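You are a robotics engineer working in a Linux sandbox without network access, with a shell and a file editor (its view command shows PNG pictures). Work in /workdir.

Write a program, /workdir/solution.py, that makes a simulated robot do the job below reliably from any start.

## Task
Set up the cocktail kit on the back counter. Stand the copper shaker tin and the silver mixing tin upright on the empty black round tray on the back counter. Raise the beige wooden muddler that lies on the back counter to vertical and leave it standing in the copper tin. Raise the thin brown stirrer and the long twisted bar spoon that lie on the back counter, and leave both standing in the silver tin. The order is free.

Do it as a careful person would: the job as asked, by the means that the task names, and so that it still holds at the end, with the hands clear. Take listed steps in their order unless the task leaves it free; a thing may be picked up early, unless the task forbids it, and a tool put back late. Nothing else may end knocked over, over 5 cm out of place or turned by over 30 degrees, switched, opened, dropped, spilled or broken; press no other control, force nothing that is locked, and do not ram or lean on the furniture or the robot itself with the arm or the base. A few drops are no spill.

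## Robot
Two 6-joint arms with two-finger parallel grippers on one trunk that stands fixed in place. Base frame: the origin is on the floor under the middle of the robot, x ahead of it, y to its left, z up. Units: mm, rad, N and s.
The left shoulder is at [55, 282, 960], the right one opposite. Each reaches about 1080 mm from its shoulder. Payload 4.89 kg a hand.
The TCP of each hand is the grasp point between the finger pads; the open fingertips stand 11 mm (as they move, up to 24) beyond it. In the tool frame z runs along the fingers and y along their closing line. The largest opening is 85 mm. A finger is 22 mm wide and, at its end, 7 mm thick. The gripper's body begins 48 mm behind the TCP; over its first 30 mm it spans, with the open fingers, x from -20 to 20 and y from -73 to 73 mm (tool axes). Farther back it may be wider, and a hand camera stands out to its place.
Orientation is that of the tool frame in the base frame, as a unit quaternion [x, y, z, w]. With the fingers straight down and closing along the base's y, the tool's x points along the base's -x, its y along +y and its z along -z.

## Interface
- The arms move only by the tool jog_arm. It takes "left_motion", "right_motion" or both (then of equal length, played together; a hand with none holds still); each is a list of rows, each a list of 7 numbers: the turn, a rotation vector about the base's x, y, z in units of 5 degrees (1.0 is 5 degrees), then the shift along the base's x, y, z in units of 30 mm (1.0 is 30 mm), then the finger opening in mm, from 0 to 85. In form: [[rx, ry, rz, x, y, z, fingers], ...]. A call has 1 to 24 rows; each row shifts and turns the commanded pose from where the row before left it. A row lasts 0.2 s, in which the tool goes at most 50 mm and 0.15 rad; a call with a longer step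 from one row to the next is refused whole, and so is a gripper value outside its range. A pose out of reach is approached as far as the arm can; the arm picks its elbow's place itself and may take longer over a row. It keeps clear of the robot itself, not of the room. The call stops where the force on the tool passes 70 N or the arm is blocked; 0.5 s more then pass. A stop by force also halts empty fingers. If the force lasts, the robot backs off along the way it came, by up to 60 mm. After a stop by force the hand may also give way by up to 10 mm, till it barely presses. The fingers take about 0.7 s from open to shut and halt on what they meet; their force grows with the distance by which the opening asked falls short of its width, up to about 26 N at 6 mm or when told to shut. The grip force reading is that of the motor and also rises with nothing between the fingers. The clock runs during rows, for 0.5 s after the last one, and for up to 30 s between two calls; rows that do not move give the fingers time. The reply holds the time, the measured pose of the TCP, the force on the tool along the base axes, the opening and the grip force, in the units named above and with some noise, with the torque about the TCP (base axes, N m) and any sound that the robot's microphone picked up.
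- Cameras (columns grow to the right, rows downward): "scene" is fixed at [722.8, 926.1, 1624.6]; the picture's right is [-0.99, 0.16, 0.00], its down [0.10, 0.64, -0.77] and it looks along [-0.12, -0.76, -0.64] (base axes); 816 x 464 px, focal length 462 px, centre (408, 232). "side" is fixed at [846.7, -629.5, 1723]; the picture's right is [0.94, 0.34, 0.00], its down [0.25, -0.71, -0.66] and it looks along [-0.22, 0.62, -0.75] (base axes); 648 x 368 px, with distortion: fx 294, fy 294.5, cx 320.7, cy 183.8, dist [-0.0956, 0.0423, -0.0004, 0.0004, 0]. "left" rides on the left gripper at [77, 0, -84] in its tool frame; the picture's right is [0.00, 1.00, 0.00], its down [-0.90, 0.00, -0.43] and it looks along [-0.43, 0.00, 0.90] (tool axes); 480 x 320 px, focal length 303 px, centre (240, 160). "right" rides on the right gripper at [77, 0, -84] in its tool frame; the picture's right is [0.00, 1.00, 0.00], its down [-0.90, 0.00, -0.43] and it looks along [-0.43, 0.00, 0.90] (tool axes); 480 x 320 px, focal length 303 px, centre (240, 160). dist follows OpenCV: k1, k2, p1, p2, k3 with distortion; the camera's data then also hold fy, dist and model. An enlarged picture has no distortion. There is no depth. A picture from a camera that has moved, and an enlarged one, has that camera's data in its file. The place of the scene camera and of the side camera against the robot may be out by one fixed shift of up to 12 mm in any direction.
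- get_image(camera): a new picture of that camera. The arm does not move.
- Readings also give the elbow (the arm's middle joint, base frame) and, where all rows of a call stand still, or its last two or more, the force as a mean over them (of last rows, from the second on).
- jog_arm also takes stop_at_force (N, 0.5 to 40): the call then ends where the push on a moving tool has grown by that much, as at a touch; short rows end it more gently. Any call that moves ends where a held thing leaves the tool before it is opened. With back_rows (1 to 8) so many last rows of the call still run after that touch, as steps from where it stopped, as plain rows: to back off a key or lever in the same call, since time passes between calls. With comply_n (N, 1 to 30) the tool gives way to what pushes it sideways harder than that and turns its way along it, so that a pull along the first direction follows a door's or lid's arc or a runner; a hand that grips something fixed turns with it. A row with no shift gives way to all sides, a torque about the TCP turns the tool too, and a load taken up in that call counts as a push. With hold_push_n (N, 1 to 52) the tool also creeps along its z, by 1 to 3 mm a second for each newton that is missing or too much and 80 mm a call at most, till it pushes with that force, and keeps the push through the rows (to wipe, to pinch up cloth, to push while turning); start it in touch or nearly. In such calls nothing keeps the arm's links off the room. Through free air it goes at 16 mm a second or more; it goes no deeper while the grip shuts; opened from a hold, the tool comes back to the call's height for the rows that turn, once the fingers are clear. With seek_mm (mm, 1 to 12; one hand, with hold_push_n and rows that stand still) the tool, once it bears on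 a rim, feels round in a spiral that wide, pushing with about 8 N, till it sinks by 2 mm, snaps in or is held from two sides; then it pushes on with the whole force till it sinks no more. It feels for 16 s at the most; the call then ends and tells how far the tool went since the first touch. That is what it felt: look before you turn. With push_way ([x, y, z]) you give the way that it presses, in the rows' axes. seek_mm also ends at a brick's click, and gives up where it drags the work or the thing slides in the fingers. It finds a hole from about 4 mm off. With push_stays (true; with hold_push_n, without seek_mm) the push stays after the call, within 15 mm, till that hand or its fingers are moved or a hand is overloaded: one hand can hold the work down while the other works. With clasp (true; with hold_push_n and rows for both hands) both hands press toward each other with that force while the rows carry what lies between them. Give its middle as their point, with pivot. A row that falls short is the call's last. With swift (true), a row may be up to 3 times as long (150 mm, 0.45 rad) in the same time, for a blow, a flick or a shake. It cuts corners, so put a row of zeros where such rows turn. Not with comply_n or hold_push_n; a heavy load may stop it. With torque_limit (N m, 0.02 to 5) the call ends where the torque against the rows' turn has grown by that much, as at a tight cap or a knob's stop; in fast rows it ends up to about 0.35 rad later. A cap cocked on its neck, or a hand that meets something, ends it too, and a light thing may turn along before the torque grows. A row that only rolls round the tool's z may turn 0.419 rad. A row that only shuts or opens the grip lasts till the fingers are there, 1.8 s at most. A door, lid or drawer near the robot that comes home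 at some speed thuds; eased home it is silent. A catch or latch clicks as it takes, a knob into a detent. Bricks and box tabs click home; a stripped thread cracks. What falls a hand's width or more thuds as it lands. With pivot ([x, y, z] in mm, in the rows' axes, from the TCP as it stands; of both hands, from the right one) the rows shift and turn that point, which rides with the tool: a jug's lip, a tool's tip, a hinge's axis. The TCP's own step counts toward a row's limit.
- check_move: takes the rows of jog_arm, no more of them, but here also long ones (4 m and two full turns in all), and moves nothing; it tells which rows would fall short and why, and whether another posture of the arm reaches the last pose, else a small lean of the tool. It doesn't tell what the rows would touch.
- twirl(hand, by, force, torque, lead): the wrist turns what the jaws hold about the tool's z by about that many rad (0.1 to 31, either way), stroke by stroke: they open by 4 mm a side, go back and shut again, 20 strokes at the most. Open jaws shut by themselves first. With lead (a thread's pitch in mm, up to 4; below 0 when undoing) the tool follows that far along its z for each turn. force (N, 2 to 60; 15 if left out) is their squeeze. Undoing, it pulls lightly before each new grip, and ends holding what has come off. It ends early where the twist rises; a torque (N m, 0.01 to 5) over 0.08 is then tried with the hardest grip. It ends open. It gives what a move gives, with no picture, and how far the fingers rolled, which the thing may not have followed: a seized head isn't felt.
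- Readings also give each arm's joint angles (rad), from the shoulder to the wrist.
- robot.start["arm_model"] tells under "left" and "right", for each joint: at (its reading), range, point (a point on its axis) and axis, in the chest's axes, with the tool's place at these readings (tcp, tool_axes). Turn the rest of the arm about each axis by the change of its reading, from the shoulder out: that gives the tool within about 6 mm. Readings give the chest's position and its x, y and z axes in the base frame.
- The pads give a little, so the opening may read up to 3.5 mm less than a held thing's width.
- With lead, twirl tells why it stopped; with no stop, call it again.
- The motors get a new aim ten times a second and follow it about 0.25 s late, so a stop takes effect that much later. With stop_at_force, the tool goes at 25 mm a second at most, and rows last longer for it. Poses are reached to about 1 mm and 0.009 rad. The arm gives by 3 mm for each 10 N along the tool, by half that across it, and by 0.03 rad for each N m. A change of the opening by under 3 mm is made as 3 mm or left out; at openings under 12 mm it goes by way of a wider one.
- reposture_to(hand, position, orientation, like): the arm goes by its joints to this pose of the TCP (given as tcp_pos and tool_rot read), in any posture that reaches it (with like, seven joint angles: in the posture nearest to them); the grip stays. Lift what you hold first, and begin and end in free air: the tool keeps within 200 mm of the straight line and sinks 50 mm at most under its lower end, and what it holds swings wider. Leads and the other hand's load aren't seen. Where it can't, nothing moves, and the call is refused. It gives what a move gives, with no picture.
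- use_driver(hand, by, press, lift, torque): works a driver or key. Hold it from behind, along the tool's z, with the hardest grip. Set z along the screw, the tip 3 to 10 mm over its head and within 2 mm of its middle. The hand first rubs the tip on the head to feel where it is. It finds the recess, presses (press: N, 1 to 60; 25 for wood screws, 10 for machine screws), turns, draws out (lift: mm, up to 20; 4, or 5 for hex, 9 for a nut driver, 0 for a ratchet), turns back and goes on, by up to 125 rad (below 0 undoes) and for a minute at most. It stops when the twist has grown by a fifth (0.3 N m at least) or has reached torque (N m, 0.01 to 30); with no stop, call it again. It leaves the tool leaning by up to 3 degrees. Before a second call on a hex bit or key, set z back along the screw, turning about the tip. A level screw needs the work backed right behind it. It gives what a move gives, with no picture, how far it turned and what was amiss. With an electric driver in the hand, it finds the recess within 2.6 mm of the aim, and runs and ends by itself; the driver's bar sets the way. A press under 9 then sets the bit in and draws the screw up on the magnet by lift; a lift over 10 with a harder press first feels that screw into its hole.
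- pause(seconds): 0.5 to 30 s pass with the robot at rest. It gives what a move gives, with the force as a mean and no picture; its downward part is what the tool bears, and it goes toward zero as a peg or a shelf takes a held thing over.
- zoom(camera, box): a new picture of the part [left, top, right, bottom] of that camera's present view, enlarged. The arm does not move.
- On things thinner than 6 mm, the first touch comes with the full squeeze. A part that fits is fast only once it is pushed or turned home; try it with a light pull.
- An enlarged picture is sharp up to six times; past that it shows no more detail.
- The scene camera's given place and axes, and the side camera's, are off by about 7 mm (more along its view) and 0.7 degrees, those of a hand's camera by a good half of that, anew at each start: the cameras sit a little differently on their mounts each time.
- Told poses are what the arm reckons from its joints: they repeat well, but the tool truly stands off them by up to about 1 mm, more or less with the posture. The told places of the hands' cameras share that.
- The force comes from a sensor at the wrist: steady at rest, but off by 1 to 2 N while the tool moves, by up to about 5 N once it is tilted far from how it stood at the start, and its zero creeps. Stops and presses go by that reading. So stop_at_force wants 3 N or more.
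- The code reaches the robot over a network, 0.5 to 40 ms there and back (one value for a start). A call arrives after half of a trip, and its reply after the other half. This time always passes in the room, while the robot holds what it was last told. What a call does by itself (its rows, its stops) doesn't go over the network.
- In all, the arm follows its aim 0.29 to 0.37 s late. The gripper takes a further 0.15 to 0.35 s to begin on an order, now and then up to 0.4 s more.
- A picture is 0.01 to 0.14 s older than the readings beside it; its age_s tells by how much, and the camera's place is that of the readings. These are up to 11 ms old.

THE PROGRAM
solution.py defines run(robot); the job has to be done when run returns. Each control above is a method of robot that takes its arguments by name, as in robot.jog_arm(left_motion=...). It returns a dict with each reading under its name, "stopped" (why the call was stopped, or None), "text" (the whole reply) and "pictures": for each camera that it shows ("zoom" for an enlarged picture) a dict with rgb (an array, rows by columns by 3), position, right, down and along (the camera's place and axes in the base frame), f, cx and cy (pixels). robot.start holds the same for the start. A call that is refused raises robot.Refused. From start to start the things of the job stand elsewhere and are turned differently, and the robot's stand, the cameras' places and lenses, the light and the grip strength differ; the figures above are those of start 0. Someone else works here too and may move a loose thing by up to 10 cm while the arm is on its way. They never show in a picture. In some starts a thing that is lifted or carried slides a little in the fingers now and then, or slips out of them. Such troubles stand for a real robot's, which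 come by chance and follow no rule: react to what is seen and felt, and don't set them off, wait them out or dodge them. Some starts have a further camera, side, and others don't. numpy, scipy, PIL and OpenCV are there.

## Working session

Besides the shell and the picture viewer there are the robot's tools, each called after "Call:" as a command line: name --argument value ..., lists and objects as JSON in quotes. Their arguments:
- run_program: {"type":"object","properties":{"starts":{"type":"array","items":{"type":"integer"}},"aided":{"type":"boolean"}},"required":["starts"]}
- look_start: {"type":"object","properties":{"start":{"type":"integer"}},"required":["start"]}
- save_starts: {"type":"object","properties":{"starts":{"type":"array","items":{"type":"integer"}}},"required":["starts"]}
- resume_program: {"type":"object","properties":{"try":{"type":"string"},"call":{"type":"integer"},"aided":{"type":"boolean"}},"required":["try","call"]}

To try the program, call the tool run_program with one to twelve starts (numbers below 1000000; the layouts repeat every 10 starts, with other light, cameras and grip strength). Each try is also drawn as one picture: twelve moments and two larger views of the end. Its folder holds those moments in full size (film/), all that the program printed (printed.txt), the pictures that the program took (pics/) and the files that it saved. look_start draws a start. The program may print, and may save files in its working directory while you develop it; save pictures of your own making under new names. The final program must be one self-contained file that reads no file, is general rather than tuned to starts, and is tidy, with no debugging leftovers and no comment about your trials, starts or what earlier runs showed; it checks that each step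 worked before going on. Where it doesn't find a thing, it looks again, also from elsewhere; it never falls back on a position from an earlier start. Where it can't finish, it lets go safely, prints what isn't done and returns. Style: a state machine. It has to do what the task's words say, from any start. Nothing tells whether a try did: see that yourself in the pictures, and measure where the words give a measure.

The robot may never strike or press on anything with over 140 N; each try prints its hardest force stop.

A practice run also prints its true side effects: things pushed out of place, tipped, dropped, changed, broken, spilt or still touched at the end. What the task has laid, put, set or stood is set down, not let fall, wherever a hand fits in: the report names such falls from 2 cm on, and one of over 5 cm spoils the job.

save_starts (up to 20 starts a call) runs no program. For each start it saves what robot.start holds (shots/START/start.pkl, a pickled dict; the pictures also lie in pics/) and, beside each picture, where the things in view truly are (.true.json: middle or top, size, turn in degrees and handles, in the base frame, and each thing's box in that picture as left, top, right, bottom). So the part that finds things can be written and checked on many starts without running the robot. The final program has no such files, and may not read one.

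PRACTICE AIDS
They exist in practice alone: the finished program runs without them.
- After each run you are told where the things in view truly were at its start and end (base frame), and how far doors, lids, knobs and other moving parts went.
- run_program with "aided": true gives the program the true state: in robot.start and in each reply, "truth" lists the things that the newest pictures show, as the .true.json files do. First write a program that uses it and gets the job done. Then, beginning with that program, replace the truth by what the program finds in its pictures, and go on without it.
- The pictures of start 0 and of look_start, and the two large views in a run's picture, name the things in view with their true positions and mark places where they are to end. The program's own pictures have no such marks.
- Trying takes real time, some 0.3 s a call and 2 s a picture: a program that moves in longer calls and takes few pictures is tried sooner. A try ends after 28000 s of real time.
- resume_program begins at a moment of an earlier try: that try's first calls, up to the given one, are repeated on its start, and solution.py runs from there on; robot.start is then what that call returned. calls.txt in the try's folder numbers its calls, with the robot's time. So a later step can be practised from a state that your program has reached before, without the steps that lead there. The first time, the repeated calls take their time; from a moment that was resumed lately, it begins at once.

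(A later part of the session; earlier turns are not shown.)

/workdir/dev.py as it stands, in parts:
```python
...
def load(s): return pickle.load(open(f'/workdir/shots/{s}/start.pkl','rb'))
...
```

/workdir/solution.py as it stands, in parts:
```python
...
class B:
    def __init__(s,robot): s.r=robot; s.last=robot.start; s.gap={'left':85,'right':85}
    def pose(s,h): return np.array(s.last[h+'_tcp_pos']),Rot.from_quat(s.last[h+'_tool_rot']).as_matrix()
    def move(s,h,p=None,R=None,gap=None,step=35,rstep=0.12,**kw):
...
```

View /workdir/v/a.png

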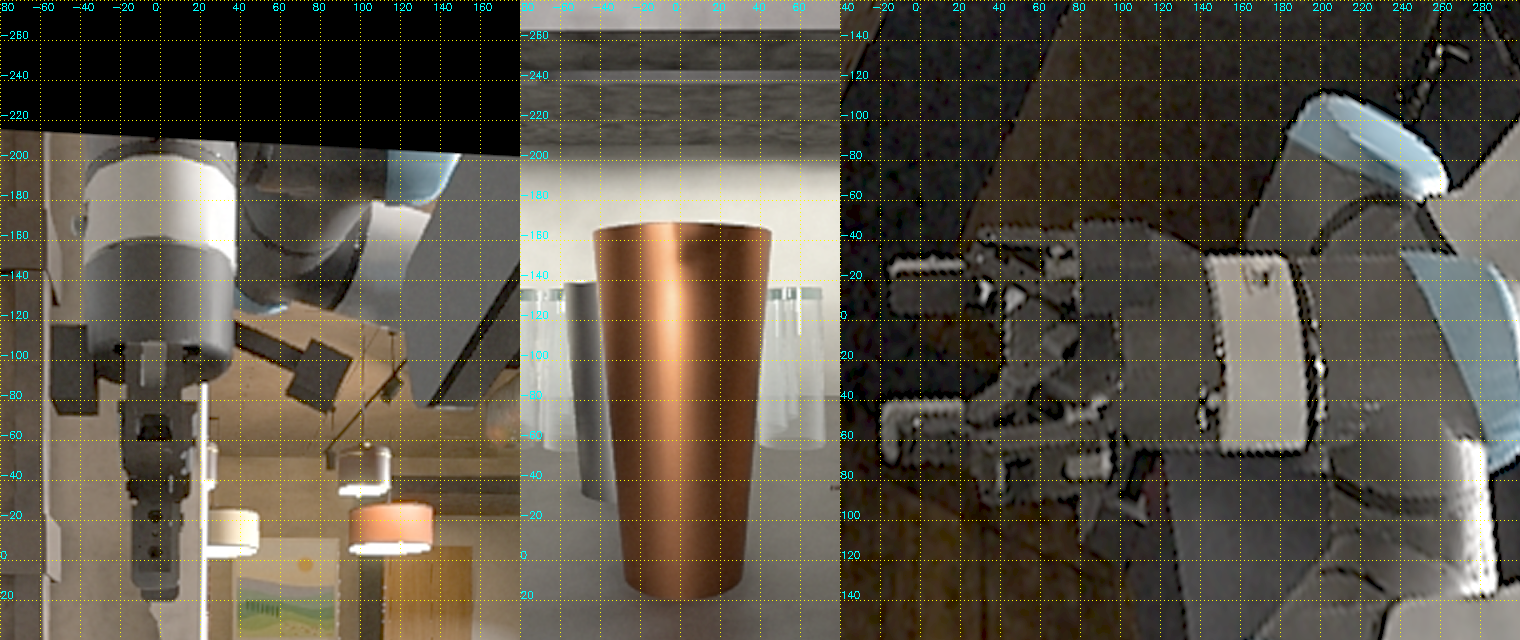

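```bash
cd /workdir; mkdir -p src; cat > src/core.py <<'E'
import math
from dataclasses import dataclass, field, replace

import cv2
import numpy as np
from scipy import ndimage, optimize
from scipy.spatial.transform import Rotation

UP = np.array([0.0, 0.0, 1.0])

# The room, in mm. Depths are counted from the counter's front edge, which is measured.
COUNTER_Z = 900.0
GLASS_DEPTH, GLASS_TOP = 332.0, 1125.0
SHELF_DEPTH, SHELF_UNDERSIDE = 298.0, 1290.0
STACK_TOP = 1260.0

TRAY_RADIUS, TRAY_RIM, TRAY_FLOOR = 163.0, 27.0, 8.0


# ---------------------------------------------------------------- geometry

def unit(v):
    v = np.asarray(v, float)
    return v / np.maximum(np.linalg.norm(v, axis=-1, keepdims=True), 1e-9)


def level(angle):
    """The horizontal unit vector at this azimuth."""
    return np.array([math.cos(angle), math.sin(angle), 0.0])


def azimuth(v):
    return math.atan2(v[1], v[0])


def turn(axis, angle):
    return Rotation.from_rotvec(unit(axis) * angle).as_matrix()


def frame(z, x):
    """The rotation whose z axis is z and whose x axis is nearest to x."""
    z = unit(z)
    x = unit(np.asarray(x, float) - z * np.dot(x, z))
    return np.stack([x, np.cross(z, x), z], axis=1)


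def pointing(heading, pitch):
    """The tool pointing along heading and pitch below level, its camera on the under side."""
    h = level(heading)
    return frame(h * math.cos(pitch) - UP * math.sin(pitch), -h * math.sin(pitch) - UP * math.cos(pitch))


@dataclass
class Pose:
    p: np.ndarray
    R: np.ndarray

    def shifted(self, by):
        return Pose(self.p + by, self.R)

    def to_base(self, local):
        return self.p + np.asarray(local) @ self.R.T

    def to_local(self, point):
        return (np.asarray(point) - self.p) @ self.R


def fingertip(gap):
    """How far the fingertips stand beyond the TCP at this opening."""
    return math.sqrt(57.15 ** 2 - (gap / 2 - 5.5) ** 2) - 32.9


def chain(a, b, radius, spacing=None):
    """Spheres (x, y, z, radius) in a row from a to b."""
    n = 2 + int(np.linalg.norm(np.subtract(b, a)) / (spacing or max(radius, 12.0)))
    return np.c_[np.linspace(a, b, n), np.full(n, radius)]


def hand_spheres(gap):
    """The fingers, gripper body and camera as spheres in the tool frame."""
    tip, half = fingertip(gap), gap / 2
    parts = [chain([0, 0, -110], [0, 0, -260], 42), chain([80, -10, -93], [80, 10, -93], 22),
             [[52, 0, -108, 14], [-43, 0, -86, 19], [-43, 0, -106, 19], [0, 0, -70, 22]]]
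    for s in (-1, 1):
        parts.append([[x, s * (half + 3), tip - z, 6] for x in (-6, 6) for z in (6, 18, 30)])
        parts.append([[0, s * (half + 12), tip - 46, 15], [0, s * (28 + 0.3 * gap), -64, 21]])
    return np.vstack(parts).astype(float)


# ---------------------------------------------------------------- the arms

class Kinematics:
    """One arm, elbow up. The left arm is solved as the mirror image of the right one."""

    def __init__(self, side, start):
        model = start["arm_model"][side]
        point, lateral = np.array(model["point"]), np.array(model["axis"][1])

        def span(a, b):
            return float(np.linalg.norm(np.cross(b - a, lateral)))

        self.mirror = np.array([1.0, -1.0 if side == "left" else 1.0, 1.0])
        self.base = (point[0] + start["chest position"]) * self.mirror
        self.upper, self.fore = span(point[1], point[3]), span(point[3], point[4])
        self.offset = abs(float((point[5] - point[0]) @ lateral))
        self.wrist = abs(float((point[6] - point[5]) @ model["axis"][5]))
        self.tool = abs(float((model["tcp"] - point[5]) @ model["axis"][6]))
        self.limits = np.delete(np.array(model["range"]), 2, axis=0)
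        self.limits[2, 0] = 0.35
        self.limits[4] = 0.35, math.pi - 0.35

    def solve(self, p, R):
        """Joint angles, their least margin to a limit, and the links as spheres, for many poses."""
        p, x, z = p * self.mirror - self.base, R[:, :, 0] * self.mirror, R[:, :, 2] * self.mirror
        centre = p - self.tool * z
        reach = np.maximum(np.hypot(centre[:, 0], centre[:, 1]), self.offset + 1)
        pan = np.arctan2(centre[:, 1], centre[:, 0]) - np.arcsin(self.offset / reach)
        out = np.stack([np.cos(pan), np.sin(pan), 0 * pan], axis=1)
        lateral = np.cross(UP, out)
        link = unit(np.cross(z, lateral))
        wrist = centre - self.wrist * link - self.offset * lateral
        r, h = (wrist * out).sum(1), wrist[:, 2]
        bend = np.arccos(np.clip((r * r + h * h - self.upper ** 2 - self.fore ** 2)
                                 / (2 * self.upper * self.fore), -1, 1))
        lift = np.arctan2(r, h) - np.arctan2(self.fore * np.sin(bend), self.upper + self.fore * np.cos(bend))
        dip = (np.arctan2(-link[:, 2], (link * out).sum(1)) + 1.5 * math.pi) % math.tau - 1.5 * math.pi
        swing = np.arccos(np.clip(-(z * lateral).sum(1), -1, 1))
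        roll = np.arctan2((np.cross(-link, x) * z).sum(1), -(link * x).sum(1))
        q = np.stack([pan, lift, bend, lift + bend - dip, swing, roll], axis=1)
        margin = np.minimum(q - self.limits[:, 0], self.limits[:, 1] - q).min(1)

        elbow = self.upper * (np.sin(lift)[:, None] * out + np.cos(lift)[:, None] * UP)
        links = [(elbow - 10 * lateral, elbow + 150 * lateral, 62, 4), (elbow, wrist, 48, 9),
                 (wrist - 20 * lateral, wrist + self.offset * lateral, 46, 5),
                 (centre - (self.wrist + 22) * link, centre, 44, 4),
                 (0.3 * elbow + 138 * lateral, elbow + 138 * lateral, 58, 6)]
        centres = np.concatenate([np.linspace(a, b, n, axis=1) for a, b, _, n in links], axis=1)
        radii = np.concatenate([np.full(n, float(radius)) for _, _, radius, n in links])
        return q, margin, (centres + self.base) * self.mirror, radii

    def orientation(self, q):
        """The tool's rotation for many sets of joint angles."""
        angles = np.stack([q[:, 0], q[:, 1] + q[:, 2] - q[:, 3], math.pi / 2 - q[:, 4]], axis=1)
        R = Rotation.from_euler("ZYX", angles) * Rotation.from_euler("Z", -q[:, 5])
        return self.mirror[:, None] * (R.as_matrix() * [-1, 1, -1]) * self.mirror
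E
cat > t_kin.py <<'E'
import sys; sys.path.insert(0,'src')
from core import *
import dev
st=dev.load(0)
for side,p,R,q in [('left',[479.3,99.7,1061.4],frame([np.cos(0.45),0,-np.sin(0.45)],[0,0,-1]),[0.648,0.117,2.323,3.459,2.147,0.325]),
 ('left',[380.4,120.1,1199.6],frame([0.1,-1,-0.3],[0,0,-1]),[-0.227,-0.511,2.138,1.211,0.316,-2.002]),
 ('right',[600,-219.6,1200.7],pointing(0,math.pi/2),[0.12,0.175,1.232,1.405,1.569,0.119])]:
    k=Kinematics(side,st); print(k.base,k.upper,k.fore,k.offset,k.wrist,k.tool)
    s=k.solve(np.array([p]),R[None]); print(s[0].round(3),q,s[1]); print(np.abs(k.orientation(s[0])[0]-R).max())
print(fingertip(85),fingertip(30),fingertip(0))
E
python3 t_kin.py
```

```text
[  60. -420.  960.] 425.02980563341794 392.02721638990647 134.00005000000002 100.05824 242.00033
[[0.647 0.12  2.326 3.472 0.997 0.318]] [0.648, 0.117, 2.323, 3.459, 2.147, 0.325] [0.53611024]
0.8664057778675226
[  60. -420.  960.] 425.02980563341794 392.02721638990647 134.00005000000002 100.05824 242.00033
[[-0.226 -0.515  2.142  1.228  2.826 -1.988]] [-0.227, -0.511, 2.138, 1.211, 0.316, -2.002] [-0.03434801]
1.8528857521526314
[  60. -420.  960.] 424.9241995039173 391.94162104595745 133.97140000000002 100.05801999999997 242.11634000000004
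[[0.121 0.174 1.232 1.406 1.571 0.121]] [0.12, 0.175, 1.232, 1.405, 1.569, 0.119] [0.88215934]
6.123233995736766e-17
10.655969740094186 23.454880001646707 23.984729936952327
```

```bash
cd /workdir; sed -i 's/swing = np.arccos(np.clip(-(z \* lateral)/swing = np.arccos(np.clip((z * lateral)/' src/core.py; python3 t_kin.py
cat > src/plan.py <<'E'


# ---------------------------------------------------------------- the things

@dataclass(frozen=True)
class TinShape:
    height: float
    foot: float      # radius at the base
    mouth: float     # radius at the rim
    floor: float     # height of the inner floor


@dataclass(frozen=True)
class StickShape:
    length: float
    radius: float    # where it is gripped
    grip: float      # distance of the grip from the working end
    tin: str


TINS = {"copper tin": TinShape(170.0, 30.0, 45.0, 7.0), "silver tin": TinShape(150.0, 31.0, 46.0, 7.0)}
STICKS = {"muddler": StickShape(205.0, 12.0, 187.0, "copper tin"),
          "stirrer": StickShape(171.0, 2.0, 157.0, "silver tin"),
          "bar spoon": StickShape(290.0, 3.0, 195.0, "silver tin")}


@dataclass
class Body:
    """A tin or a stick: the segment from its base or working end (foot) to its other end (head)."""
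    name: str
    foot: np.ndarray
    head: np.ndarray

    @property
    def axis(self):
        return unit(self.head - self.foot)

    @property
    def middle(self):
        return (self.foot + self.head) / 2

    @property
    def radii(self):
        if self.name in TINS:
            return TINS[self.name].foot, TINS[self.name].mouth
        return (max(STICKS[self.name].radius + 2, 6.0),) * 2

    def moved(self, transform):
        return replace(self, foot=transform(self.foot), head=transform(self.head))

    def distance(self, points):
        d = points - self.foot
        along, length = d @ self.axis, np.linalg.norm(self.head - self.foot)
        across = np.linalg.norm(d - along[..., None] * self.axis, axis=-1) - np.interp(along, [0, length], self.radii)
        return outside(across, np.maximum(-along, along - length))

    def spheres(self):
        thin, thick = self.radii
        spheres = chain(self.foot + self.axis * thin, self.head - self.axis * thick * 0.6, thick, 20.0)
        spheres[:, 3] = np.linspace(thin + 0.1 * (thick - thin), thick, len(spheres))
        return spheres


# ---------------------------------------------------------------- planning

def outside(*excesses):
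    """The signed distance from a box, given the excess over each of its bounds."""
    e = np.stack(np.broadcast_arrays(*excesses))
    return np.linalg.norm(np.maximum(e, 0), axis=0) + np.minimum(e.max(0), 0)


@dataclass
class Room:
    """What is known of the counter and of what is on it."""
    front: float = 480.0
    tray: np.ndarray = None
    bodies: dict = field(default_factory=dict)

    def distance(self, points, skip=()):
        """The distance of points from the furniture and from the things not named in skip."""
        x, y, z = np.moveaxis(points, -1, 0)
        depth = x - self.front
        found = [outside(GLASS_DEPTH - depth, z - GLASS_TOP), outside(SHELF_DEPTH - depth, SHELF_UNDERSIDE - z)]
        if "counter" not in skip:
            found.append(outside(-40 - depth, z - COUNTER_Z))
        if self.tray is not None:
            found.append(outside(-depth, y - self.tray[1] + TRAY_RADIUS + 15, z - STACK_TOP))
            if "tray" not in skip:
                found.append(outside(np.hypot(x - self.tray[0], y - self.tray[1]) - TRAY_RADIUS,
                                     z - COUNTER_Z - TRAY_RIM))
        found += [body.distance(points) for name, body in self.bodies.items() if name not in skip]
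        return np.min(found, axis=0)


def glide(a, b):
    """Poses on the straight way from a to b, as arrays of positions and rotations."""
    spin = Rotation.from_matrix(b.R @ a.R.T).as_rotvec()
    t = np.linspace(0, 1, 2 + int(np.linalg.norm(b.p - a.p) / 8 + np.linalg.norm(spin) / 0.04))[:, None]
    return a.p + t * (b.p - a.p), Rotation.from_rotvec(t * spin).as_matrix() @ a.R


def join(*paths):
    return tuple(np.concatenate(part) for part in zip(*paths))


class Failed(Exception):
    """A step did not work out."""


class Arm:
    """Plans and makes the moves of one arm, and knows what its hand holds."""

    def __init__(self, side, link, room):
        self.side, self.link, self.room = side, link, room
        self.kinematics = Kinematics(side, link.robot.start)
        self.other = None
        self.opening = 85.0
        self.held = None      # a Body in the tool frame

    def read(self, name):
        return self.link.readings[f"{self.side}_{name}"]

    @property
    def pose(self):
        return Pose(np.array(self.read("tcp_pos"), float), Rotation.from_quat(self.read("tool_rot")).as_matrix())

    def spheres(self, path, opening, held=None):
        p, R = path
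        q, margin, centres, radii = self.kinematics.solve(p, R)
        local = hand_spheres(opening) if held is None else np.vstack([hand_spheres(opening), held.spheres()])
        hand = p[:, None] + np.einsum("nij,sj->nsi", R, local[:, :3])
        return q, margin, np.concatenate([centres, hand], axis=1), np.r_[radii, local[:, 3]]

    def clearance(self, path, opening=None, held=None, skip=(), alone=False):
        """The free room around the arm at each pose of a path; far below zero where it can't follow."""
        opening = self.opening if opening is None else opening
        q, margin, centres, radii = self.spheres(path, opening, held)
        free = (self.room.distance(centres, skip) - radii).min(1)
        if not alone:
            _, _, theirs, their_radii = self.other.spheres(glide(self.other.pose, self.other.pose), 85.0)
            apart = np.linalg.norm(centres[:, :, None] - theirs[0], axis=-1) - their_radii - radii[:, None]
            free = np.minimum(free, apart.min((1, 2)) - 25)
        jump = np.r_[0, np.abs(np.diff(q, axis=0)).max(1)] > 0.5
        return np.where((margin < 0.02) | jump, -200 + 100 * np.minimum(margin, 0), free)

    def route(self, goal, room_wanted=25.0, skip=(), low=False):
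        """A short way to goal that keeps clear of everything; with low, at the height of its ends."""
        start = self.pose
        q = self.kinematics.solve(*join(glide(start, start), glide(goal, goal)))[0][[0, -1]]
        ends = self.clearance(join(glide(start, start), glide(goal, goal))[:2], held=self.held, skip=skip)
        free_start = max(float(ends[0]), -20.0)
        free_goal = float(self.clearance(glide(goal, goal), held=self.held, skip=skip)[0])
        if free_goal < -5:
            raise Failed(f"the {self.side} arm has no room at {goal.p.round()}")

        def path_through(vias):
            knots = np.array([np.r_[start.p, 0], *vias, np.r_[goal.p, 1]])
            weight = np.r_[1, 1, 1, 200 * np.abs(q[1] - q[0])[3:].max()]
            s = np.r_[0, np.cumsum(np.linalg.norm(np.diff(knots, axis=0) * weight, axis=1) + 1e-6)]
            at = np.linspace(0, s[-1], 2 + int(s[-1] / 14))
            points = np.stack([np.interp(at, s, column) for column in knots.T], axis=1)
            return (points[:, :3], self.kinematics.orientation(q[0] + points[:, 3:] * (q[1] - q[0]))), at

        def cost(vias):
            path, at = path_through(vias)
            needed = np.minimum(room_wanted, np.minimum(free_start - 2 + at / 8, free_goal - 2 + at[::-1] / 8))
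            free = self.clearance(path, held=self.held, skip=skip)
            lack = float((needed - free)[1:].max())
            return at[-1] + 60 * max(lack, 0), lack

        random = np.random.default_rng(1)
        best, (best_cost, lack) = [], cost([])
        spread = np.array([90.0, 90.0, 0.0 if low else 90.0, 0.3])
        for trial in range(300):
            if lack <= 0 and (not best or trial >= 90):
                break
            if best and trial % 3:
                vias = best + random.normal(size=(2, 4)) * spread * 0.25
            else:
                t = np.sort(random.random(2))[:, None]
                vias = np.c_[start.p + t * (goal.p - start.p), t] + random.normal(size=(2, 4)) * spread
            vias[:, 3] = np.sort(np.clip(vias[:, 3], 0, 1))
            new_cost, new_lack = cost(vias)
            if new_cost < best_cost:
                best, best_cost, lack = list(vias), new_cost, new_lack
        if lack > 0.6 * room_wanted:
            raise Failed(f"the {self.side} arm finds no clear way to {goal.p.round()}")
        return path_through(best)[0]

    def rows(self, path, speed):
        """The rows that follow a path at speed (mm a row), easing in and out."""
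        here = self.pose
        p, R = np.vstack([here.p, path[0][1:]]), Rotation.from_matrix(np.concatenate([here.R[None], path[1][1:]]))
        spins = (R[1:] * R[:-1].inv()).as_rotvec()
        effort = np.maximum(np.linalg.norm(np.diff(p, axis=0), axis=1) / speed,
                            np.linalg.norm(spins, axis=1) / min(0.13, speed / 250))
        s = np.r_[0, np.cumsum(effort + 1e-9)]
        count = math.ceil(s[-1]) + (2 if s[-1] > 2 and speed > 10 else 0)
        pace = np.minimum(1, np.minimum(np.arange(1, count + 1), np.arange(count, 0, -1)) / 3) if speed > 10 \
            else np.ones(count)
        index = np.interp(np.r_[0, np.cumsum(pace)] / pace.sum() * s[-1], s, np.arange(len(s)))
        i = np.minimum(index.astype(int), len(s) - 2)
        part = (index - i)[:, None]
        points = p[i] + part * (p[i + 1] - p[i])
        turns = Rotation.from_rotvec(part * spins[i]) * R[i]
        steps = np.c_[np.degrees((turns[1:] * turns[:-1].inv()).as_rotvec()) / 5, np.diff(points, axis=0) / 30]
        return [[*map(float, step), self.opening] for step in steps]

    def follow(self, path, speed=40.0, **options):
        """Moves along a path; gives the reason if the move was stopped."""
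        rows = self.rows(path, speed)
        calls = math.ceil(len(rows) / 24)
        size = math.ceil(len(rows) / calls)
        for first in range(0, len(rows), size):
            stopped = self.link.jog(self.side, rows[first:first + size], **options)
            if stopped:
                return stopped
        return None

    def slide(self, goal, speed=25.0):
        """Goes straight to goal."""
        stopped = self.follow(glide(self.pose, goal), speed)
        if stopped:
            raise Failed(f"the {self.side} arm was stopped: {stopped}")

    def travel(self, goal, speed=40.0, **planning):
        """Goes to goal around whatever is in the way."""
        stopped = self.follow(self.route(goal, **planning), speed)
        if stopped:
            raise Failed(f"the {self.side} arm was stopped: {stopped}")

    def feel(self, shift, force=3.0, speed=1.2):
        """Creeps by shift until something is touched; tells whether it was."""
        return self.follow(glide(self.pose, self.pose.shifted(shift)), speed, stop_at_force=force)

    def fingers(self, opening):
        self.opening = float(opening)
        self.link.jog(self.side, [[0.0] * 6 + [self.opening]] * 3)


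class Link:
    """The connection to the robot, with its newest readings."""

    def __init__(self, robot):
        self.robot = robot
        self.readings = dict(robot.start)

    def jog(self, side, rows, **options):
        try:
            reply = self.robot.jog_arm(**{f"{side}_motion": rows}, **options)
        except self.robot.Refused as refusal:
            raise Failed(f"a move was refused: {refusal}") from None
        self.readings.update(reply)
        return reply["stopped"]
E
cat > src/proto.py <<'E'

NAMES={'copper shaker tin':'copper tin','mixing tin':'silver tin','muddler':'muddler','drink stirrer':'stirrer','bar spoon':'bar spoon'}
FRONT={(724,-199):600,(636,-351):500,(693,-197):550,(665,-270):500,(680,-273):550,(715,-220):550,(715,-270):550}
def T(link,name):
    for t in link.readings['truth']:
        if NAMES.get(t['name'],t['name'])==name: return t
def body(t):
    n=NAMES[t['name']]; c=np.array(t['centre'])
    if n in TINS: a=UP*TINS[n].height/2
    else: a=-level(np.radians(t['yaw']))*STICKS[n].length/2
    if n=='stirrer': a=a
    return Body(n,c-a,c+a)
def run(robot):
    link=Link(robot); room=Room()
    L,Rr=Arm('left',link,room),Arm('right',link,room); L.other,Rr.other=Rr,L
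    cur=[None]
    jog0=link.jog
    def jog(side,rows,**o):
        s=jog0(side,rows,**o)
        a=L if side=='left' else Rr
        t=T(link,cur[0]) if cur[0] else None
        print('  %.1f'%link.readings['clock'],side[0],len(rows),a.pose.p,'F',a.read('force'),'gap',a.read('finger_gap'),a.read('grip_force'),s or '', (a.pose.to_local(t['centre']).round(),t['centre'],t['yaw'],t['tilt'],t['foot_top_z']) if t else '')
        return s
    link.jog=jog
    def upd():
        link.readings.update({k:v for k,v in robot.get_image(camera='scene').items() if k=='truth'})
        for n in list(TINS)+list(STICKS):
            t=T(link,n)
            if t and (n in TINS or t['centre'][2]<930): room.bodies[n]=body(t)
        room.tray=np.array(T(link,'medium round tray')['centre'][:2])
    upd()
    room.front=FRONT[tuple(int(v) for v in room.tray)]
    Rr.travel(Pose(np.array([300,-520,1250.]),pointing(0,math.pi/2)))
    for n,sg in (('copper tin',-1),('silver tin',1)):
      for attempt in range(2):
        try:
            print('==',n); cur[0]=n
            sh=TINS[n]
            def grasp():
                b=room.bodies[n]
                out=level(math.pi); tau=math.atan((sh.mouth-sh.foot)/sh.height)
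                z=-(UP*math.cos(tau)+out*math.sin(tau))
                return Pose(b.head+out*(sh.mouth-0.5)+z*9,frame(z,[0,1,0]))
            g=grasp(); L.opening=36
            L.travel(g.shifted(-g.R[:,2]*70))
            upd(); g=grasp()
            L.travel(g.shifted(-g.R[:,2]*50),room_wanted=10)
            L.slide(g,15); L.fingers(0)
            b=room.bodies.pop(n); L.held=b.moved(L.pose.to_local)
            L.slide(L.pose.shifted(UP*45),10)
            spot=np.r_[room.tray+sg*68*np.array([0.64,0.77]),COUNTER_Z+45]
            goal=g.shifted(spot-b.foot)
            L.travel(goal,speed=25,room_wanted=12,low=True)
            L.slide(L.pose.shifted(-UP*30),10)
            L.feel(-UP*14)
            L.fingers(30); L.held=None
            L.slide(L.pose.shifted(-g.R[:,2]*70),15)
            upd()
            break
        except Failed as e:
            print('FAILED',e); L.held=None; L.fingers(36); L.slide(L.pose.shifted(UP*70)); upd()
    for n in ('stirrer','muddler','bar spoon'):
      for attempt in range(2):
        try:
            print('==',n); cur[0]=n
            sh=STICKS[n]; gap=26 if sh.radius<5 else 50
            def grasp():
                b=room.bodies[n]; best=None
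                for flip in (0,1):
                  bb=Body(n,b.head,b.foot) if flip else b
                  for th in (10,0,-10):
                    for dy in (0,0.1,-0.1):
                      R=pointing(azimuth(bb.axis)+dy,math.radians(90+th))
                      pt=bb.foot+bb.axis*sh.grip; pt[2]=COUNTER_Z+11*abs(math.sin(math.radians(th)))
                      g=Pose(pt-R[:,2]*fingertip(gap),R)
                      c=L.clearance(glide(g.shifted(UP*60),g),gap,skip=('counter',n)).min()
                      sc=min(c,15)-flip*(10 if n!='stirrer' else 1)-abs(th-10)*0.2-abs(dy)*20
                      if best is None or sc>best[0]: best=(sc,g,bb,th,flip,c)
                print(best[3:]); return best[1:4]
            g,b,th=grasp(); L.opening=gap
            L.travel(g.shifted(UP*60))
            upd(); g,b,th=grasp()
            L.travel(g.shifted(UP*50),room_wanted=10)
            L.slide(g.shifted(UP*6),15)
            L.feel(-UP*12,speed=1.0)
            L.slide(L.pose.shifted(UP*(0.8+np.maximum(L.read('force')[2],0)*0.3)))
            L.fingers(0)
            room.bodies.pop(n); L.held=b.moved(L.pose.to_local)
            L.slide(L.pose.shifted(UP*40),8)
            tin=room.bodies[sh.tin]
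            best=None
            for hd in np.radians(np.arange(-70,20,10)):
                R0=pointing(hd,0); ax=L.held.axis
                pitch=math.atan2(-ax[2],-ax[0])
                R=pointing(hd,pitch)
                low=Pose(tin.foot+UP*7-R@L.held.foot,R); high=low.shifted(UP*(TINS[sh.tin].height+12))
                c=L.clearance(glide(high,low),skip=(sh.tin,'tray'),held=None).min()
                sc=min(c,40)-abs(hd+0.7)*10
                if best is None or sc>best[0]: best=(sc,low,high,hd,c,pitch)
            print(best[3:]); _,low,high=best[:3]
            L.travel(high,speed=30,room_wanted=20)
            robot.zoom(camera='scene',box=[0,0,816,464])
            L.slide(low.shifted(UP*10),15)
            L.feel(-UP*14)
            L.fingers(gap+10); L.held=None
            L.slide(L.pose.shifted(-low.R[:,2]*70+UP*10),10)
            upd()
            break
        except Failed as e:
            print('FAILED',e); L.held=None; L.fingers(50); L.slide(L.pose.shifted(UP*30)); upd()
    L.travel(Pose(np.array([400,200,1250.]),pointing(0,math.pi/2)))
E
cat src/core.py src/plan.py src/proto.py > solution.py
```

```text
[  60. -420.  960.] 425.02980563341794 392.02721638990647 134.00005000000002 100.05824 242.00033
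[[0.647 0.12  2.326 3.472 2.145 0.318]] [0.648, 0.117, 2.323, 3.459, 2.147, 0.325] [0.53611024]
2.2957753144174983e-16
[  60. -420.  960.] 425.02980563341794 392.02721638990647 134.00005000000002 100.05824 242.00033
[[-0.226 -0.515  2.142  1.228  0.316 -1.988]] [-0.227, -0.511, 2.138, 1.211, 0.316, -2.002] [-0.03434801]
3.3306690738754696e-16
[  60. -420.  960.] 424.9241995039173 391.94162104595745 133.97140000000002 100.05801999999997 242.11634000000004
[[0.121 0.174 1.232 1.406 1.571 0.121]] [0.12, 0.175, 1.232, 1.405, 1.569, 0.119] [0.88215934]
6.123233995736766e-17
10.655969740094186 23.454880001646707 23.984729936952327
```

Call:
run_program --starts '[0]' --aided true

```text
start 0: the program crashed; ended at 7 s after 4 calls; force stops 0; side effects: none; picture: runs/003_start0/film.png
truly, at the start (base frame, mm): copper shaker tin middle [686.0, 96.0, 985.0], turned -62.0 degrees; medium round tray middle [724.0, -199.0, 913.0], turned 91.0 degrees; mixing tin middle [831.0, 54.0, 975.0], turned -70.0 degrees; muddler middle [704.0, 299.0, 914.0], turned 74.0 degrees; drink stirrer middle [853.0, 281.0, 902.0], turned 70.0 degrees; bar spoon middle [624.0, 421.0, 904.0], turned -96.0 degrees
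truly, at the end (base frame, mm): 
  3.5 r 14 [ 299.9 -519.9 1249.7] F [-0.1, 0.7, 0.1] gap 85.3 0.1  
== copper tin
  7.2 l 15 [ 636.5   95.3 1131. ] F [-0.3, -0.4, -0.2] gap 36.0 0.1  
Traceback (most recent call last):
  File "solution.py", line 445, in run
    upd(); g=grasp()
    ~~~^^
  File "solution.py", line 429, in upd
    room.tray=np.array(T(link,'medium round tray')['centre'][:2])
                       ~~~~~~~~~~~~~~~~~~~~~~~~~~~^^^^^^^^^^
TypeError: 'NoneType' object is not subscriptable
```

```bash
cd /workdir; cat $(ls -d runs/* | tail -1)/printed.txt | sed 's/array//g' | cut -c1-220
```

```text
  3.5 r 14 [ 299.9 -519.9 1249.7] F [-0.1, 0.7, 0.1] gap 85.3 0.1  
== copper tin
  7.2 l 15 [ 636.5   95.3 1131. ] F [-0.3, -0.4, -0.2] gap 36.0 0.1  
Traceback (most recent call last):
  File "solution.py", line 445, in run
    upd(); g=grasp()
    ~~~^^
  File "solution.py", line 429, in upd
    room.tray=np.(T(link,'medium round tray')['centre'][:2])
                       ~~~~~~~~~~~~~~~~~~~~~~~~~~~^^^^^^^^^^
TypeError: 'NoneType' object is not subscriptable
```

```bash
cd /workdir; python3 - <<'E'
s=open('src/proto.py').read()
a=s.index("    def upd():"); b=s.index("    upd()\n    room.front")
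s=s[:a]+'''    def upd(cams=('left','scene')):
        for c in cams:
            if c: link.readings.update({k:v for k,v in robot.get_image(camera=c).items() if k=='truth'})
            for n in list(TINS)+list(STICKS):
                t=T(link,n)
                if t and (n in TINS or t['centre'][2]<930): room.bodies[n]=body(t)
            t=T(link,'medium round tray')
            if t: room.tray=np.array(t['centre'][:2])
'''+s[b:].replace("    upd()\n    room.front","    upd([None])\n    room.front")
s=s.replace("            robot.zoom(camera='scene',box=[0,0,816,464])\n","            upd(['scene','side']); room.bodies.pop(n,None)\n")
open('src/proto.py','w').write(s)
E
cat src/core.py src/plan.py src/proto.py > solution.py
```

```text
(no output)
```

Call:
run_program --starts '[0]' --aided true

```text
start 0: the program crashed; ended at 17 s after 12 calls; force stops 0; side effects: none; picture: runs/004_start0/film.png
truly, at the start (base frame, mm): copper shaker tin middle [686.0, 96.0, 985.0], turned -62.0 degrees; medium round tray middle [724.0, -199.0, 913.0], turned 91.0 degrees; mixing tin middle [831.0, 54.0, 975.0], turned -70.0 degrees; muddler middle [704.0, 299.0, 914.0], turned 74.0 degrees; drink stirrer middle [853.0, 281.0, 902.0], turned 70.0 degrees; bar spoon middle [624.0, 421.0, 904.0], turned -96.0 degrees
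truly, at the end (base frame, mm): 
  3.5 r 14 [ 299.9 -520.1 1250.1] F [0.3, 0.3, 0.2] gap 85.3 0.1  
== copper tin
  7.2 l 15 [ 635.9   95.3 1130.4] F [-0.1, -0.5, 0.0] gap 36.0 0.1  
  8.1 l 1 [ 637.5   97.1 1111.2] F [0.6, -0.9, -0.2] gap 36.0 0.1  
  9.9 l 6 [ 642.6   95.7 1060.7] F [0.2, -0.3, 0.1] gap 36.0 0.1  
  11.7 l 3 [ 642.7   95.7 1060.8] F [0.7, -0.3, 0.1] gap 6.1 24.7  
  13.4 l 5 [ 642.4   95.8 1106.1] F [0.7, 0.2, -2.3] gap 6.1 24.5  
FAILED the left arm has no room at [ 637. -251. 1106.]
  15.0 l 3 [ 642.3   95.8 1106.1] F [-0.1, 0.3, -0.3] gap 36.0 0.1  
  16.7 l 5 [ 642.6   95.7 1175.5] F [0.6, -0.3, -0.5] gap 36.0 0.1  
== copper tin
Traceback (most recent call last):
  File "solution.py", line 445, in run
    g=grasp(); L.opening=36
  File "solution.py", line 441, in grasp
    b=room.bodies[n]
      ~~~~~~~~~~~^^^
KeyError: 'copper tin'
```

```bash
cd /workdir; cat > t2.py <<'E'
exec(open('solution.py').read())
import dev
class Rb: start=dev.load(0)
link=Link(Rb); room=Room(600,np.array([724,-199.]))
L,Rr=Arm('left',link,room),Arm('right',link,room); L.other,Rr.other=Rr,L
link.readings['right_tcp_pos']=[300,-520,1250]
out=level(math.pi); tau=0.088
z=-(UP*math.cos(tau)+out*math.sin(tau))
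for p in ([637,-251,1106],[724,-147,1086],[550,-400,1106]):
  for x in ([0,1,0],[0,-1,0]):
    g=Pose(np.array(p,float),frame(z,x))
    q,m,c,r=L.spheres(glide(g,g),0)
    print(p,q[0].round(2),m[0],L.clearance(glide(g,g))[0],L.clearance(glide(g,g),alone=True)[0])
E
python3 t2.py
```

```text
[637, -251, 1106] [ 0.72  1.11  0.    1.17  1.63 -0.85] -0.35 -235.0 -235.0
[637, -251, 1106] [0.72 1.11 0.   1.17 1.63 2.29] -0.35 -235.0 -235.0
[724, -147, 1086] [ 0.57  1.12  0.    1.2   1.62 -1.01] -0.35 -235.0 -235.0
[724, -147, 1086] [0.57 1.12 0.   1.2  1.62 2.13] -0.35 -235.0 -235.0
[550, -400, 1106] [ 0.91  1.14  0.    1.2   1.64 -0.66] -0.35 -235.0 -235.0
[550, -400, 1106] [0.91 1.14 0.   1.2  1.64 2.48] -0.35 -235.0 -235.0
```

```bash
cd /workdir; python3 - <<'E'
s=open('src/proto.py').read()
a=s.index("    Rr.travel(Pose(np.array([300"); b=s.index("    for n in ('stirrer'")
s=s[:a]+'''    L.travel(Pose(np.array([330,480,1250.]),pointing(0,math.pi/2)))
    A=Rr
    for n,sg in (('copper tin',-1),('silver tin',1)):
      for attempt in range(2):
        try:
            print('==',n); cur[0]=n
            sh=TINS[n]
            def grasp():
                b=room.bodies[n]; best=None
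                for hd in np.radians(np.arange(-40,70,15)):
                  for pitch in np.radians([75,65,55]):
                    for side in (-1,1):
                        out=level(hd+side*math.pi/2); tau=math.atan((sh.mouth-sh.foot)/sh.height)
                        w=-(UP*math.cos(tau)+out*math.sin(tau)); h=level(hd)
                        R=frame(w*math.sin(pitch)+h*math.cos(pitch),-h*math.sin(pitch)+w*math.cos(pitch))
                        g=Pose(b.head+out*(sh.mouth-1.5)+w*14-R[:,2]*6,R)
                        spot=np.r_[room.tray+sg*68*np.array([0.64,0.77]),COUNTER_Z+8]
                        c=A.clearance(glide(g.shifted(UP*60),g),36,skip=(n,)).min()
                        e=g.shifted(spot-b.foot)
                        c=min(c,A.clearance(glide(e.shifted(UP*60),e),36,skip=(n,)).min())
                        sc=min(c,40)-abs(hd-0.3)*5-abs(pitch-1.2)*10
                        if best is None or sc>best[0]: best=(sc,g,c,hd,pitch,side)
                print(best[2:]); return best[1]
            g=grasp(); A.opening=36
            A.travel(g.shifted(UP*70))
            upd(('right','scene')); g=grasp()
            A.travel(g.shifted(UP*55),room_wanted=10)
            A.slide(g,15); A.fingers(0)
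            b=room.bodies.pop(n); A.held=b.moved(A.pose.to_local)
            A.slide(A.pose.shifted(UP*45),10)
            spot=np.r_[room.tray+sg*68*np.array([0.64,0.77]),COUNTER_Z+45]
            goal=g.shifted(spot-b.foot)
            A.travel(goal,speed=25,room_wanted=12,low=True)
            A.slide(A.pose.shifted(-UP*30),10)
            A.feel(-UP*14)
            A.fingers(30); A.held=None
            A.slide(A.pose.shifted(UP*70),15)
            upd(('right',))
            break
        except Failed as e:
            print('FAILED',e); A.held=None; A.fingers(36); A.slide(A.pose.shifted(UP*70)); upd(('right','scene'))
    Rr.travel(Pose(np.array([250,-560,1250.]),pointing(0,math.pi/2)))
    upd()
'''+s[b:]
open('src/proto.py','w').write(s)
E
cat src/core.py src/plan.py src/proto.py > solution.py
```

```text
(no output)
```

Call:
run_program --starts '[0]' --aided true

```text
start 0: the program ran to its end; ended at 147 s after 86 calls; force stops 0; side effects: none; picture: runs/005_start0/film.png
truly, at the start (base frame, mm): copper shaker tin middle [686.0, 96.0, 985.0], turned -62.0 degrees; medium round tray middle [724.0, -199.0, 913.0], turned 91.0 degrees; mixing tin middle [831.0, 54.0, 975.0], turned -70.0 degrees; muddler middle [704.0, 299.0, 914.0], turned 74.0 degrees; drink stirrer middle [853.0, 281.0, 902.0], turned 70.0 degrees; bar spoon middle [624.0, 421.0, 904.0], turned -96.0 degrees
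truly, at the end (base frame, mm): copper shaker tin middle [680.0, -249.0, 990.0], turned -62.0 degrees; medium round tray middle [724.0, -199.0, 913.0], turned 91.0 degrees; mixing tin middle [770.0, -148.0, 980.0], turned -68.0 degrees; muddler middle [681.0, -249.0, 1011.0], turned -44.0 degrees; drink stirrer middle [779.0, -145.0, 987.0], turned 161.0 degrees; bar spoon middle [800.0, -162.0, 1042.0], turned 157.0 degrees
 np.float64(55.34061679207817))
  83.3 l 18 [679.8 214.7 982.3] F [-0.1, -0.9, -0.2] gap 49.9 0.1  
(10, 0, np.float64(55.34061679207817))
  84.2 l 1 [679.4 213.3 973.1] F [0.2, -0.5, 0.0] gap 49.9 0.1  
  85.9 l 5 [680.  214.5 927.5] F [-0.3, -0.8, 0.0] gap 49.9 0.1  
  88.4 l 13 [680.  214.3 922.5] F [-0.3, -0.5, 0.4] gap 49.9 0.3 stopped in row 10 (left hand): the force on the tool changed by as much as was asked; the commanded pose now lies on the row's line, as far along as the tool got 
  89.3 l 1 [680.  214.3 923.4] F [0.0, -0.2, -0.3] gap 49.9 0.1  
  91.5 l 3 [679.9 214.2 925.4] F [-2.5, 0.3, 5.4] gap 22.3 25.6  
  93.3 l 6 [679.5 214.5 963.8] F [0.2, 0.0, -1.1] gap 22.3 25.4  
(np.float64(-0.6981317007977318), np.float64(83.1691572969886), 0.1741861163204926)
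  99.7 l 23 [ 671.1 -241.7 1284.4] F [2.0, 0.6, -0.1] gap 22.3 25.6  
  103.1 l 14 [ 671.5 -243.1 1113. ] F [2.5, -0.2, 0.5] gap 22.3 25.5  
  106.2 l 12 [ 671.2 -243.  1099.6] F [2.2, 0.5, 3.0] gap 22.3 25.9  
  108.0 l 3 [ 671.2 -242.9 1098.6] F [2.2, 0.0, 1.1] gap 60.0 0.0  
  110.3 l 8 [ 618.9 -198.8 1120.9] F [2.3, -0.3, 0.6] gap 60.0 0.0  
== bar spoon
(10, 0, np.float64(226.07361736641172))
  115.4 l 22 [629.  474.7 984.9] F [0.4, -0.2, 0.0] gap 26.1 0.0  
(10, 0, np.float64(226.07361736641172))
  116.4 l 1 [629.9 474.5 975.8] F [0.7, -0.5, 0.1] gap 26.1 0.0  
  118.1 l 5 [629.2 474.6 930.9] F [0.2, -0.4, 0.2] gap 26.1 0.0  
  120.4 l 13 [629.4 474.6 925.3] F [0.4, -0.9, 0.5] gap 26.1 0.0 stopped in row 9 (left hand): the force on the tool changed by as much as was asked; the commanded pose now lies on the row's line, as far along as the tool got 
  121.2 l 1 [629.5 474.8 926.2] F [0.6, -1.1, -0.5] gap 26.1 0.0  
  123.1 l 3 [629.5 474.7 926.2] F [0.7, -0.9, -0.5] gap 4.1 22.7  
  125.0 l 6 [629.5 474.9 966.1] F [0.6, -0.5, -0.8] gap 4.1 22.4  
(np.float64(-0.6981317007977318), np.float64(79.15033285180884), 0.1801750610552731)
  129.6 l 14 [ 686.4  146.  1141.9] F [1.2, -0.1, 0.0] gap 4.1 22.3  
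  132.8 l 13 [ 753.5 -133.7 1273.9] F [2.3, 0.5, 0.7] gap 4.1 22.6  
  136.1 l 13 [ 753.  -132.9 1121.1] F [2.2, 0.2, 0.6] gap 4.1 22.1  
  139.2 l 12 [ 752.9 -132.8 1107.7] F [2.2, 0.2, 3.7] gap 4.1 22.1  
  141.0 l 3 [ 753.1 -132.8 1106.5] F [1.9, 0.1, 0.7] gap 36.0 0.0  
  143.2 l 8 [ 700.5  -88.4 1129.2] F [2.8, 0.6, 1.2] gap 36.0 0.0  
  146.9 l 14 [ 399.7  199.3 1250.5] F [0.2, -0.7, -0.2] gap 36.0 0.0  (array([-400., -361.,  210.]), [800.0, -162.0, 1042.0], 157.0, 67, [906.0, 1177.0])
```

```bash
cd /workdir; cat $(ls -d runs/* | tail -1)/printed.txt | sed 's/array//g;s/np.float64//g' | cut -c1-220
```

```text
  2.3 l 8 [ 329.5  479.8 1249.5] F [-0.4, -0.7, -0.6] gap 85.3 0.1  
== copper tin
((65.87082755804886), (0.3490658503988659), (1.1344640137963142), 1)
  5.6 r 12 [ 668.9  135.2 1130.7] F [-0.5, -0.9, 0.6] gap 36.8 0.1  
((65.87082755804886), (0.3490658503988659), (1.1344640137963142), 1)
  6.7 r 1 [ 668.7  135.  1117.2] F [-0.1, 0.0, 0.6] gap 36.8 0.2  
  8.5 r 6 [ 669.3  136.  1061.7] F [-0.2, -0.2, 1.2] gap 36.8 0.0  
  10.3 r 3 [ 669.4  135.9 1061.8] F [-0.1, -1.0, 0.9] gap 7.2 26.3  
  12.0 r 5 [ 669.9  135.7 1106.6] F [-0.5, 0.1, -1.7] gap 7.2 25.8  
  15.8 r 16 [ 662.7 -211.7 1106.8] F [-0.3, 0.2, -1.2] gap 7.2 26.1  
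  17.3 r 4 [ 662.6 -211.5 1077. ] F [0.2, -0.7, -1.3] gap 7.2 26.3  
  20.1 r 12 [ 662.4 -211.3 1067. ] F [0.4, 0.1, 1.2] gap 7.2 25.9 stopped in row 11 (right hand): the force on the tool changed by as much as was asked; the commanded pose now lies on the row's line, as far along as the 
  21.8 r 3 [ 662.4 -211.3 1067. ] F [-0.3, -0.2, 1.0] gap 30.4 0.1  
  23.8 r 7 [ 661.7 -212.1 1136.7] F [-0.5, -0.2, 0.1] gap 30.4 0.1  
== silver tin
((37.69251614216323), (0.3490658503988659), (1.1344640137963142), 1)
  26.9 r 11 [ 814.6   94.  1111. ] F [-0.6, -0.1, 0.3] gap 36.5 0.1  
((37.69251614216323), (0.3490658503988659), (1.1344640137963142), 1)
  27.9 r 1 [ 813.4   94.1 1097.6] F [-0.6, -0.5, 1.0] gap 36.5 0.1  
  29.8 r 6 [ 813.9   94.2 1041.2] F [-0.4, -0.1, 1.2] gap 36.5 0.0  
  31.6 r 3 [ 813.9   94.3 1041. ] F [-0.7, 0.4, 1.2] gap 7.2 26.2  
  33.3 r 5 [ 814.3   94.1 1085.3] F [-0.5, 0.0, -1.6] gap 7.2 25.7  
  36.1 r 11 [ 749.8 -106.7 1086.5] F [-0.3, 0.1, -1.6] gap 7.2 26.5  
  37.6 r 4 [ 750.5 -106.2 1056.6] F [-0.3, 0.0, -1.4] gap 7.2 25.5  
  40.5 r 12 [ 749.7 -106.  1045.7] F [0.4, 0.2, 1.1] gap 7.2 25.8 stopped in row 12 (right hand): the force on the tool changed by as much as was asked; the commanded pose now lies on the row's line, as far along as the 
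  42.2 r 3 [ 749.7 -106.  1045.7] F [0.0, 0.3, 0.8] gap 29.6 0.1  
  44.2 r 7 [ 750.4 -106.3 1115.6] F [-0.5, 0.1, 0.0] gap 29.6 0.1  
  48.9 r 20 [ 249.2 -560.  1250.7] F [-0.3, 0.2, 0.3] gap 29.6 0.1  (([-523.,  411.,  269.]), [770.0, -148.0, 980.0], -68.0, 0, [905.0, 1055.0])
== stirrer
(10, 0, (52.045847278237034))
  53.4 l 18 [827.4 209.6 985.6] F [-0.4, 0.3, 0.3] gap 26.1 0.1  
(10, 0, (52.045847278237034))
  54.3 l 1 [827.2 210.  975.3] F [-0.3, -0.3, 0.0] gap 26.1 0.0  
  55.9 l 5 [826.7 209.7 931.2] F [0.1, -0.5, 0.1] gap 26.1 0.2  
  58.5 l 13 [826.6 209.8 925.1] F [0.1, -0.3, 1.0] gap 26.1 0.0 stopped in row 10 (left hand): the force on the tool changed by as much as was asked; the commanded pose now lies on the row's line, as far along as the too
  59.4 l 1 [826.6 209.7 926.2] F [0.2, -0.6, -0.3] gap 26.1 0.0  
  61.2 l 3 [826.6 209.7 926.2] F [0.3, -0.4, -0.2] gap 4.1 22.5  
  63.0 l 6 [826.5 209.6 966.7] F [-0.1, -0.4, -0.4] gap 4.1 22.6  
((-0.6981317007977318), (54.187577837087375), 0.18220650985147302)
  68.8 l 21 [ 751.1 -133.  1235.6] F [2.0, 0.5, 0.7] gap 4.1 22.7  
  72.0 l 13 [ 751.3 -133.1 1083.1] F [2.5, 0.1, 1.1] gap 4.1 21.8  
  75.1 l 12 [ 750.9 -133.  1070.5] F [2.2, -0.3, 4.0] gap 4.1 22.7  
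  76.7 l 3 [ 750.7 -133.8 1069.3] F [2.5, 0.2, 0.9] gap 36.0 0.2  
  79.0 l 8 [ 698.4  -89.3 1091.4] F [1.9, -0.2, 0.5] gap 36.0 0.1  
== muddler
(10, 0, (55.34061679207817))
  83.3 l 18 [679.8 214.7 982.3] F [-0.1, -0.9, -0.2] gap 49.9 0.1  
(10, 0, (55.34061679207817))
  84.2 l 1 [679.4 213.3 973.1] F [0.2, -0.5, 0.0] gap 49.9 0.1  
  85.9 l 5 [680.  214.5 927.5] F [-0.3, -0.8, 0.0] gap 49.9 0.1  
  88.4 l 13 [680.  214.3 922.5] F [-0.3, -0.5, 0.4] gap 49.9 0.3 stopped in row 10 (left hand): the force on the tool changed by as much as was asked; the commanded pose now lies on the row's line, as far along as the to
  89.3 l 1 [680.  214.3 923.4] F [0.0, -0.2, -0.3] gap 49.9 0.1  
  91.5 l 3 [679.9 214.2 925.4] F [-2.5, 0.3, 5.4] gap 22.3 25.6  
  93.3 l 6 [679.5 214.5 963.8] F [0.2, 0.0, -1.1] gap 22.3 25.4  
((-0.6981317007977318), (83.1691572969886), 0.1741861163204926)
  99.7 l 23 [ 671.1 -241.7 1284.4] F [2.0, 0.6, -0.1] gap 22.3 25.6  
  103.1 l 14 [ 671.5 -243.1 1113. ] F [2.5, -0.2, 0.5] gap 22.3 25.5  
  106.2 l 12 [ 671.2 -243.  1099.6] F [2.2, 0.5, 3.0] gap 22.3 25.9  
  108.0 l 3 [ 671.2 -242.9 1098.6] F [2.2, 0.0, 1.1] gap 60.0 0.0  
  110.3 l 8 [ 618.9 -198.8 1120.9] F [2.3, -0.3, 0.6] gap 60.0 0.0  
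== bar spoon
(10, 0, (226.07361736641172))
  115.4 l 22 [629.  474.7 984.9] F [0.4, -0.2, 0.0] gap 26.1 0.0  
(10, 0, (226.07361736641172))
  116.4 l 1 [629.9 474.5 975.8] F [0.7, -0.5, 0.1] gap 26.1 0.0  
  118.1 l 5 [629.2 474.6 930.9] F [0.2, -0.4, 0.2] gap 26.1 0.0  
  120.4 l 13 [629.4 474.6 925.3] F [0.4, -0.9, 0.5] gap 26.1 0.0 stopped in row 9 (left hand): the force on the tool changed by as much as was asked; the commanded pose now lies on the row's line, as far along as the too
  121.2 l 1 [629.5 474.8 926.2] F [0.6, -1.1, -0.5] gap 26.1 0.0  
  123.1 l 3 [629.5 474.7 926.2] F [0.7, -0.9, -0.5] gap 4.1 22.7  
  125.0 l 6 [629.5 474.9 966.1] F [0.6, -0.5, -0.8] gap 4.1 22.4  
((-0.6981317007977318), (79.15033285180884), 0.1801750610552731)
  129.6 l 14 [ 686.4  146.  1141.9] F [1.2, -0.1, 0.0] gap 4.1 22.3  
  132.8 l 13 [ 753.5 -133.7 1273.9] F [2.3, 0.5, 0.7] gap 4.1 22.6  
  136.1 l 13 [ 753.  -132.9 1121.1] F [2.2, 0.2, 0.6] gap 4.1 22.1  
  139.2 l 12 [ 752.9 -132.8 1107.7] F [2.2, 0.2, 3.7] gap 4.1 22.1  
  141.0 l 3 [ 753.1 -132.8 1106.5] F [1.9, 0.1, 0.7] gap 36.0 0.0  
  143.2 l 8 [ 700.5  -88.4 1129.2] F [2.8, 0.6, 1.2] gap 36.0 0.0  
  146.9 l 14 [ 399.7  199.3 1250.5] F [0.2, -0.7, -0.2] gap 36.0 0.0  (([-400., -361.,  210.]), [800.0, -162.0, 1042.0], 157.0, 67, [906.0, 1177.0])
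```

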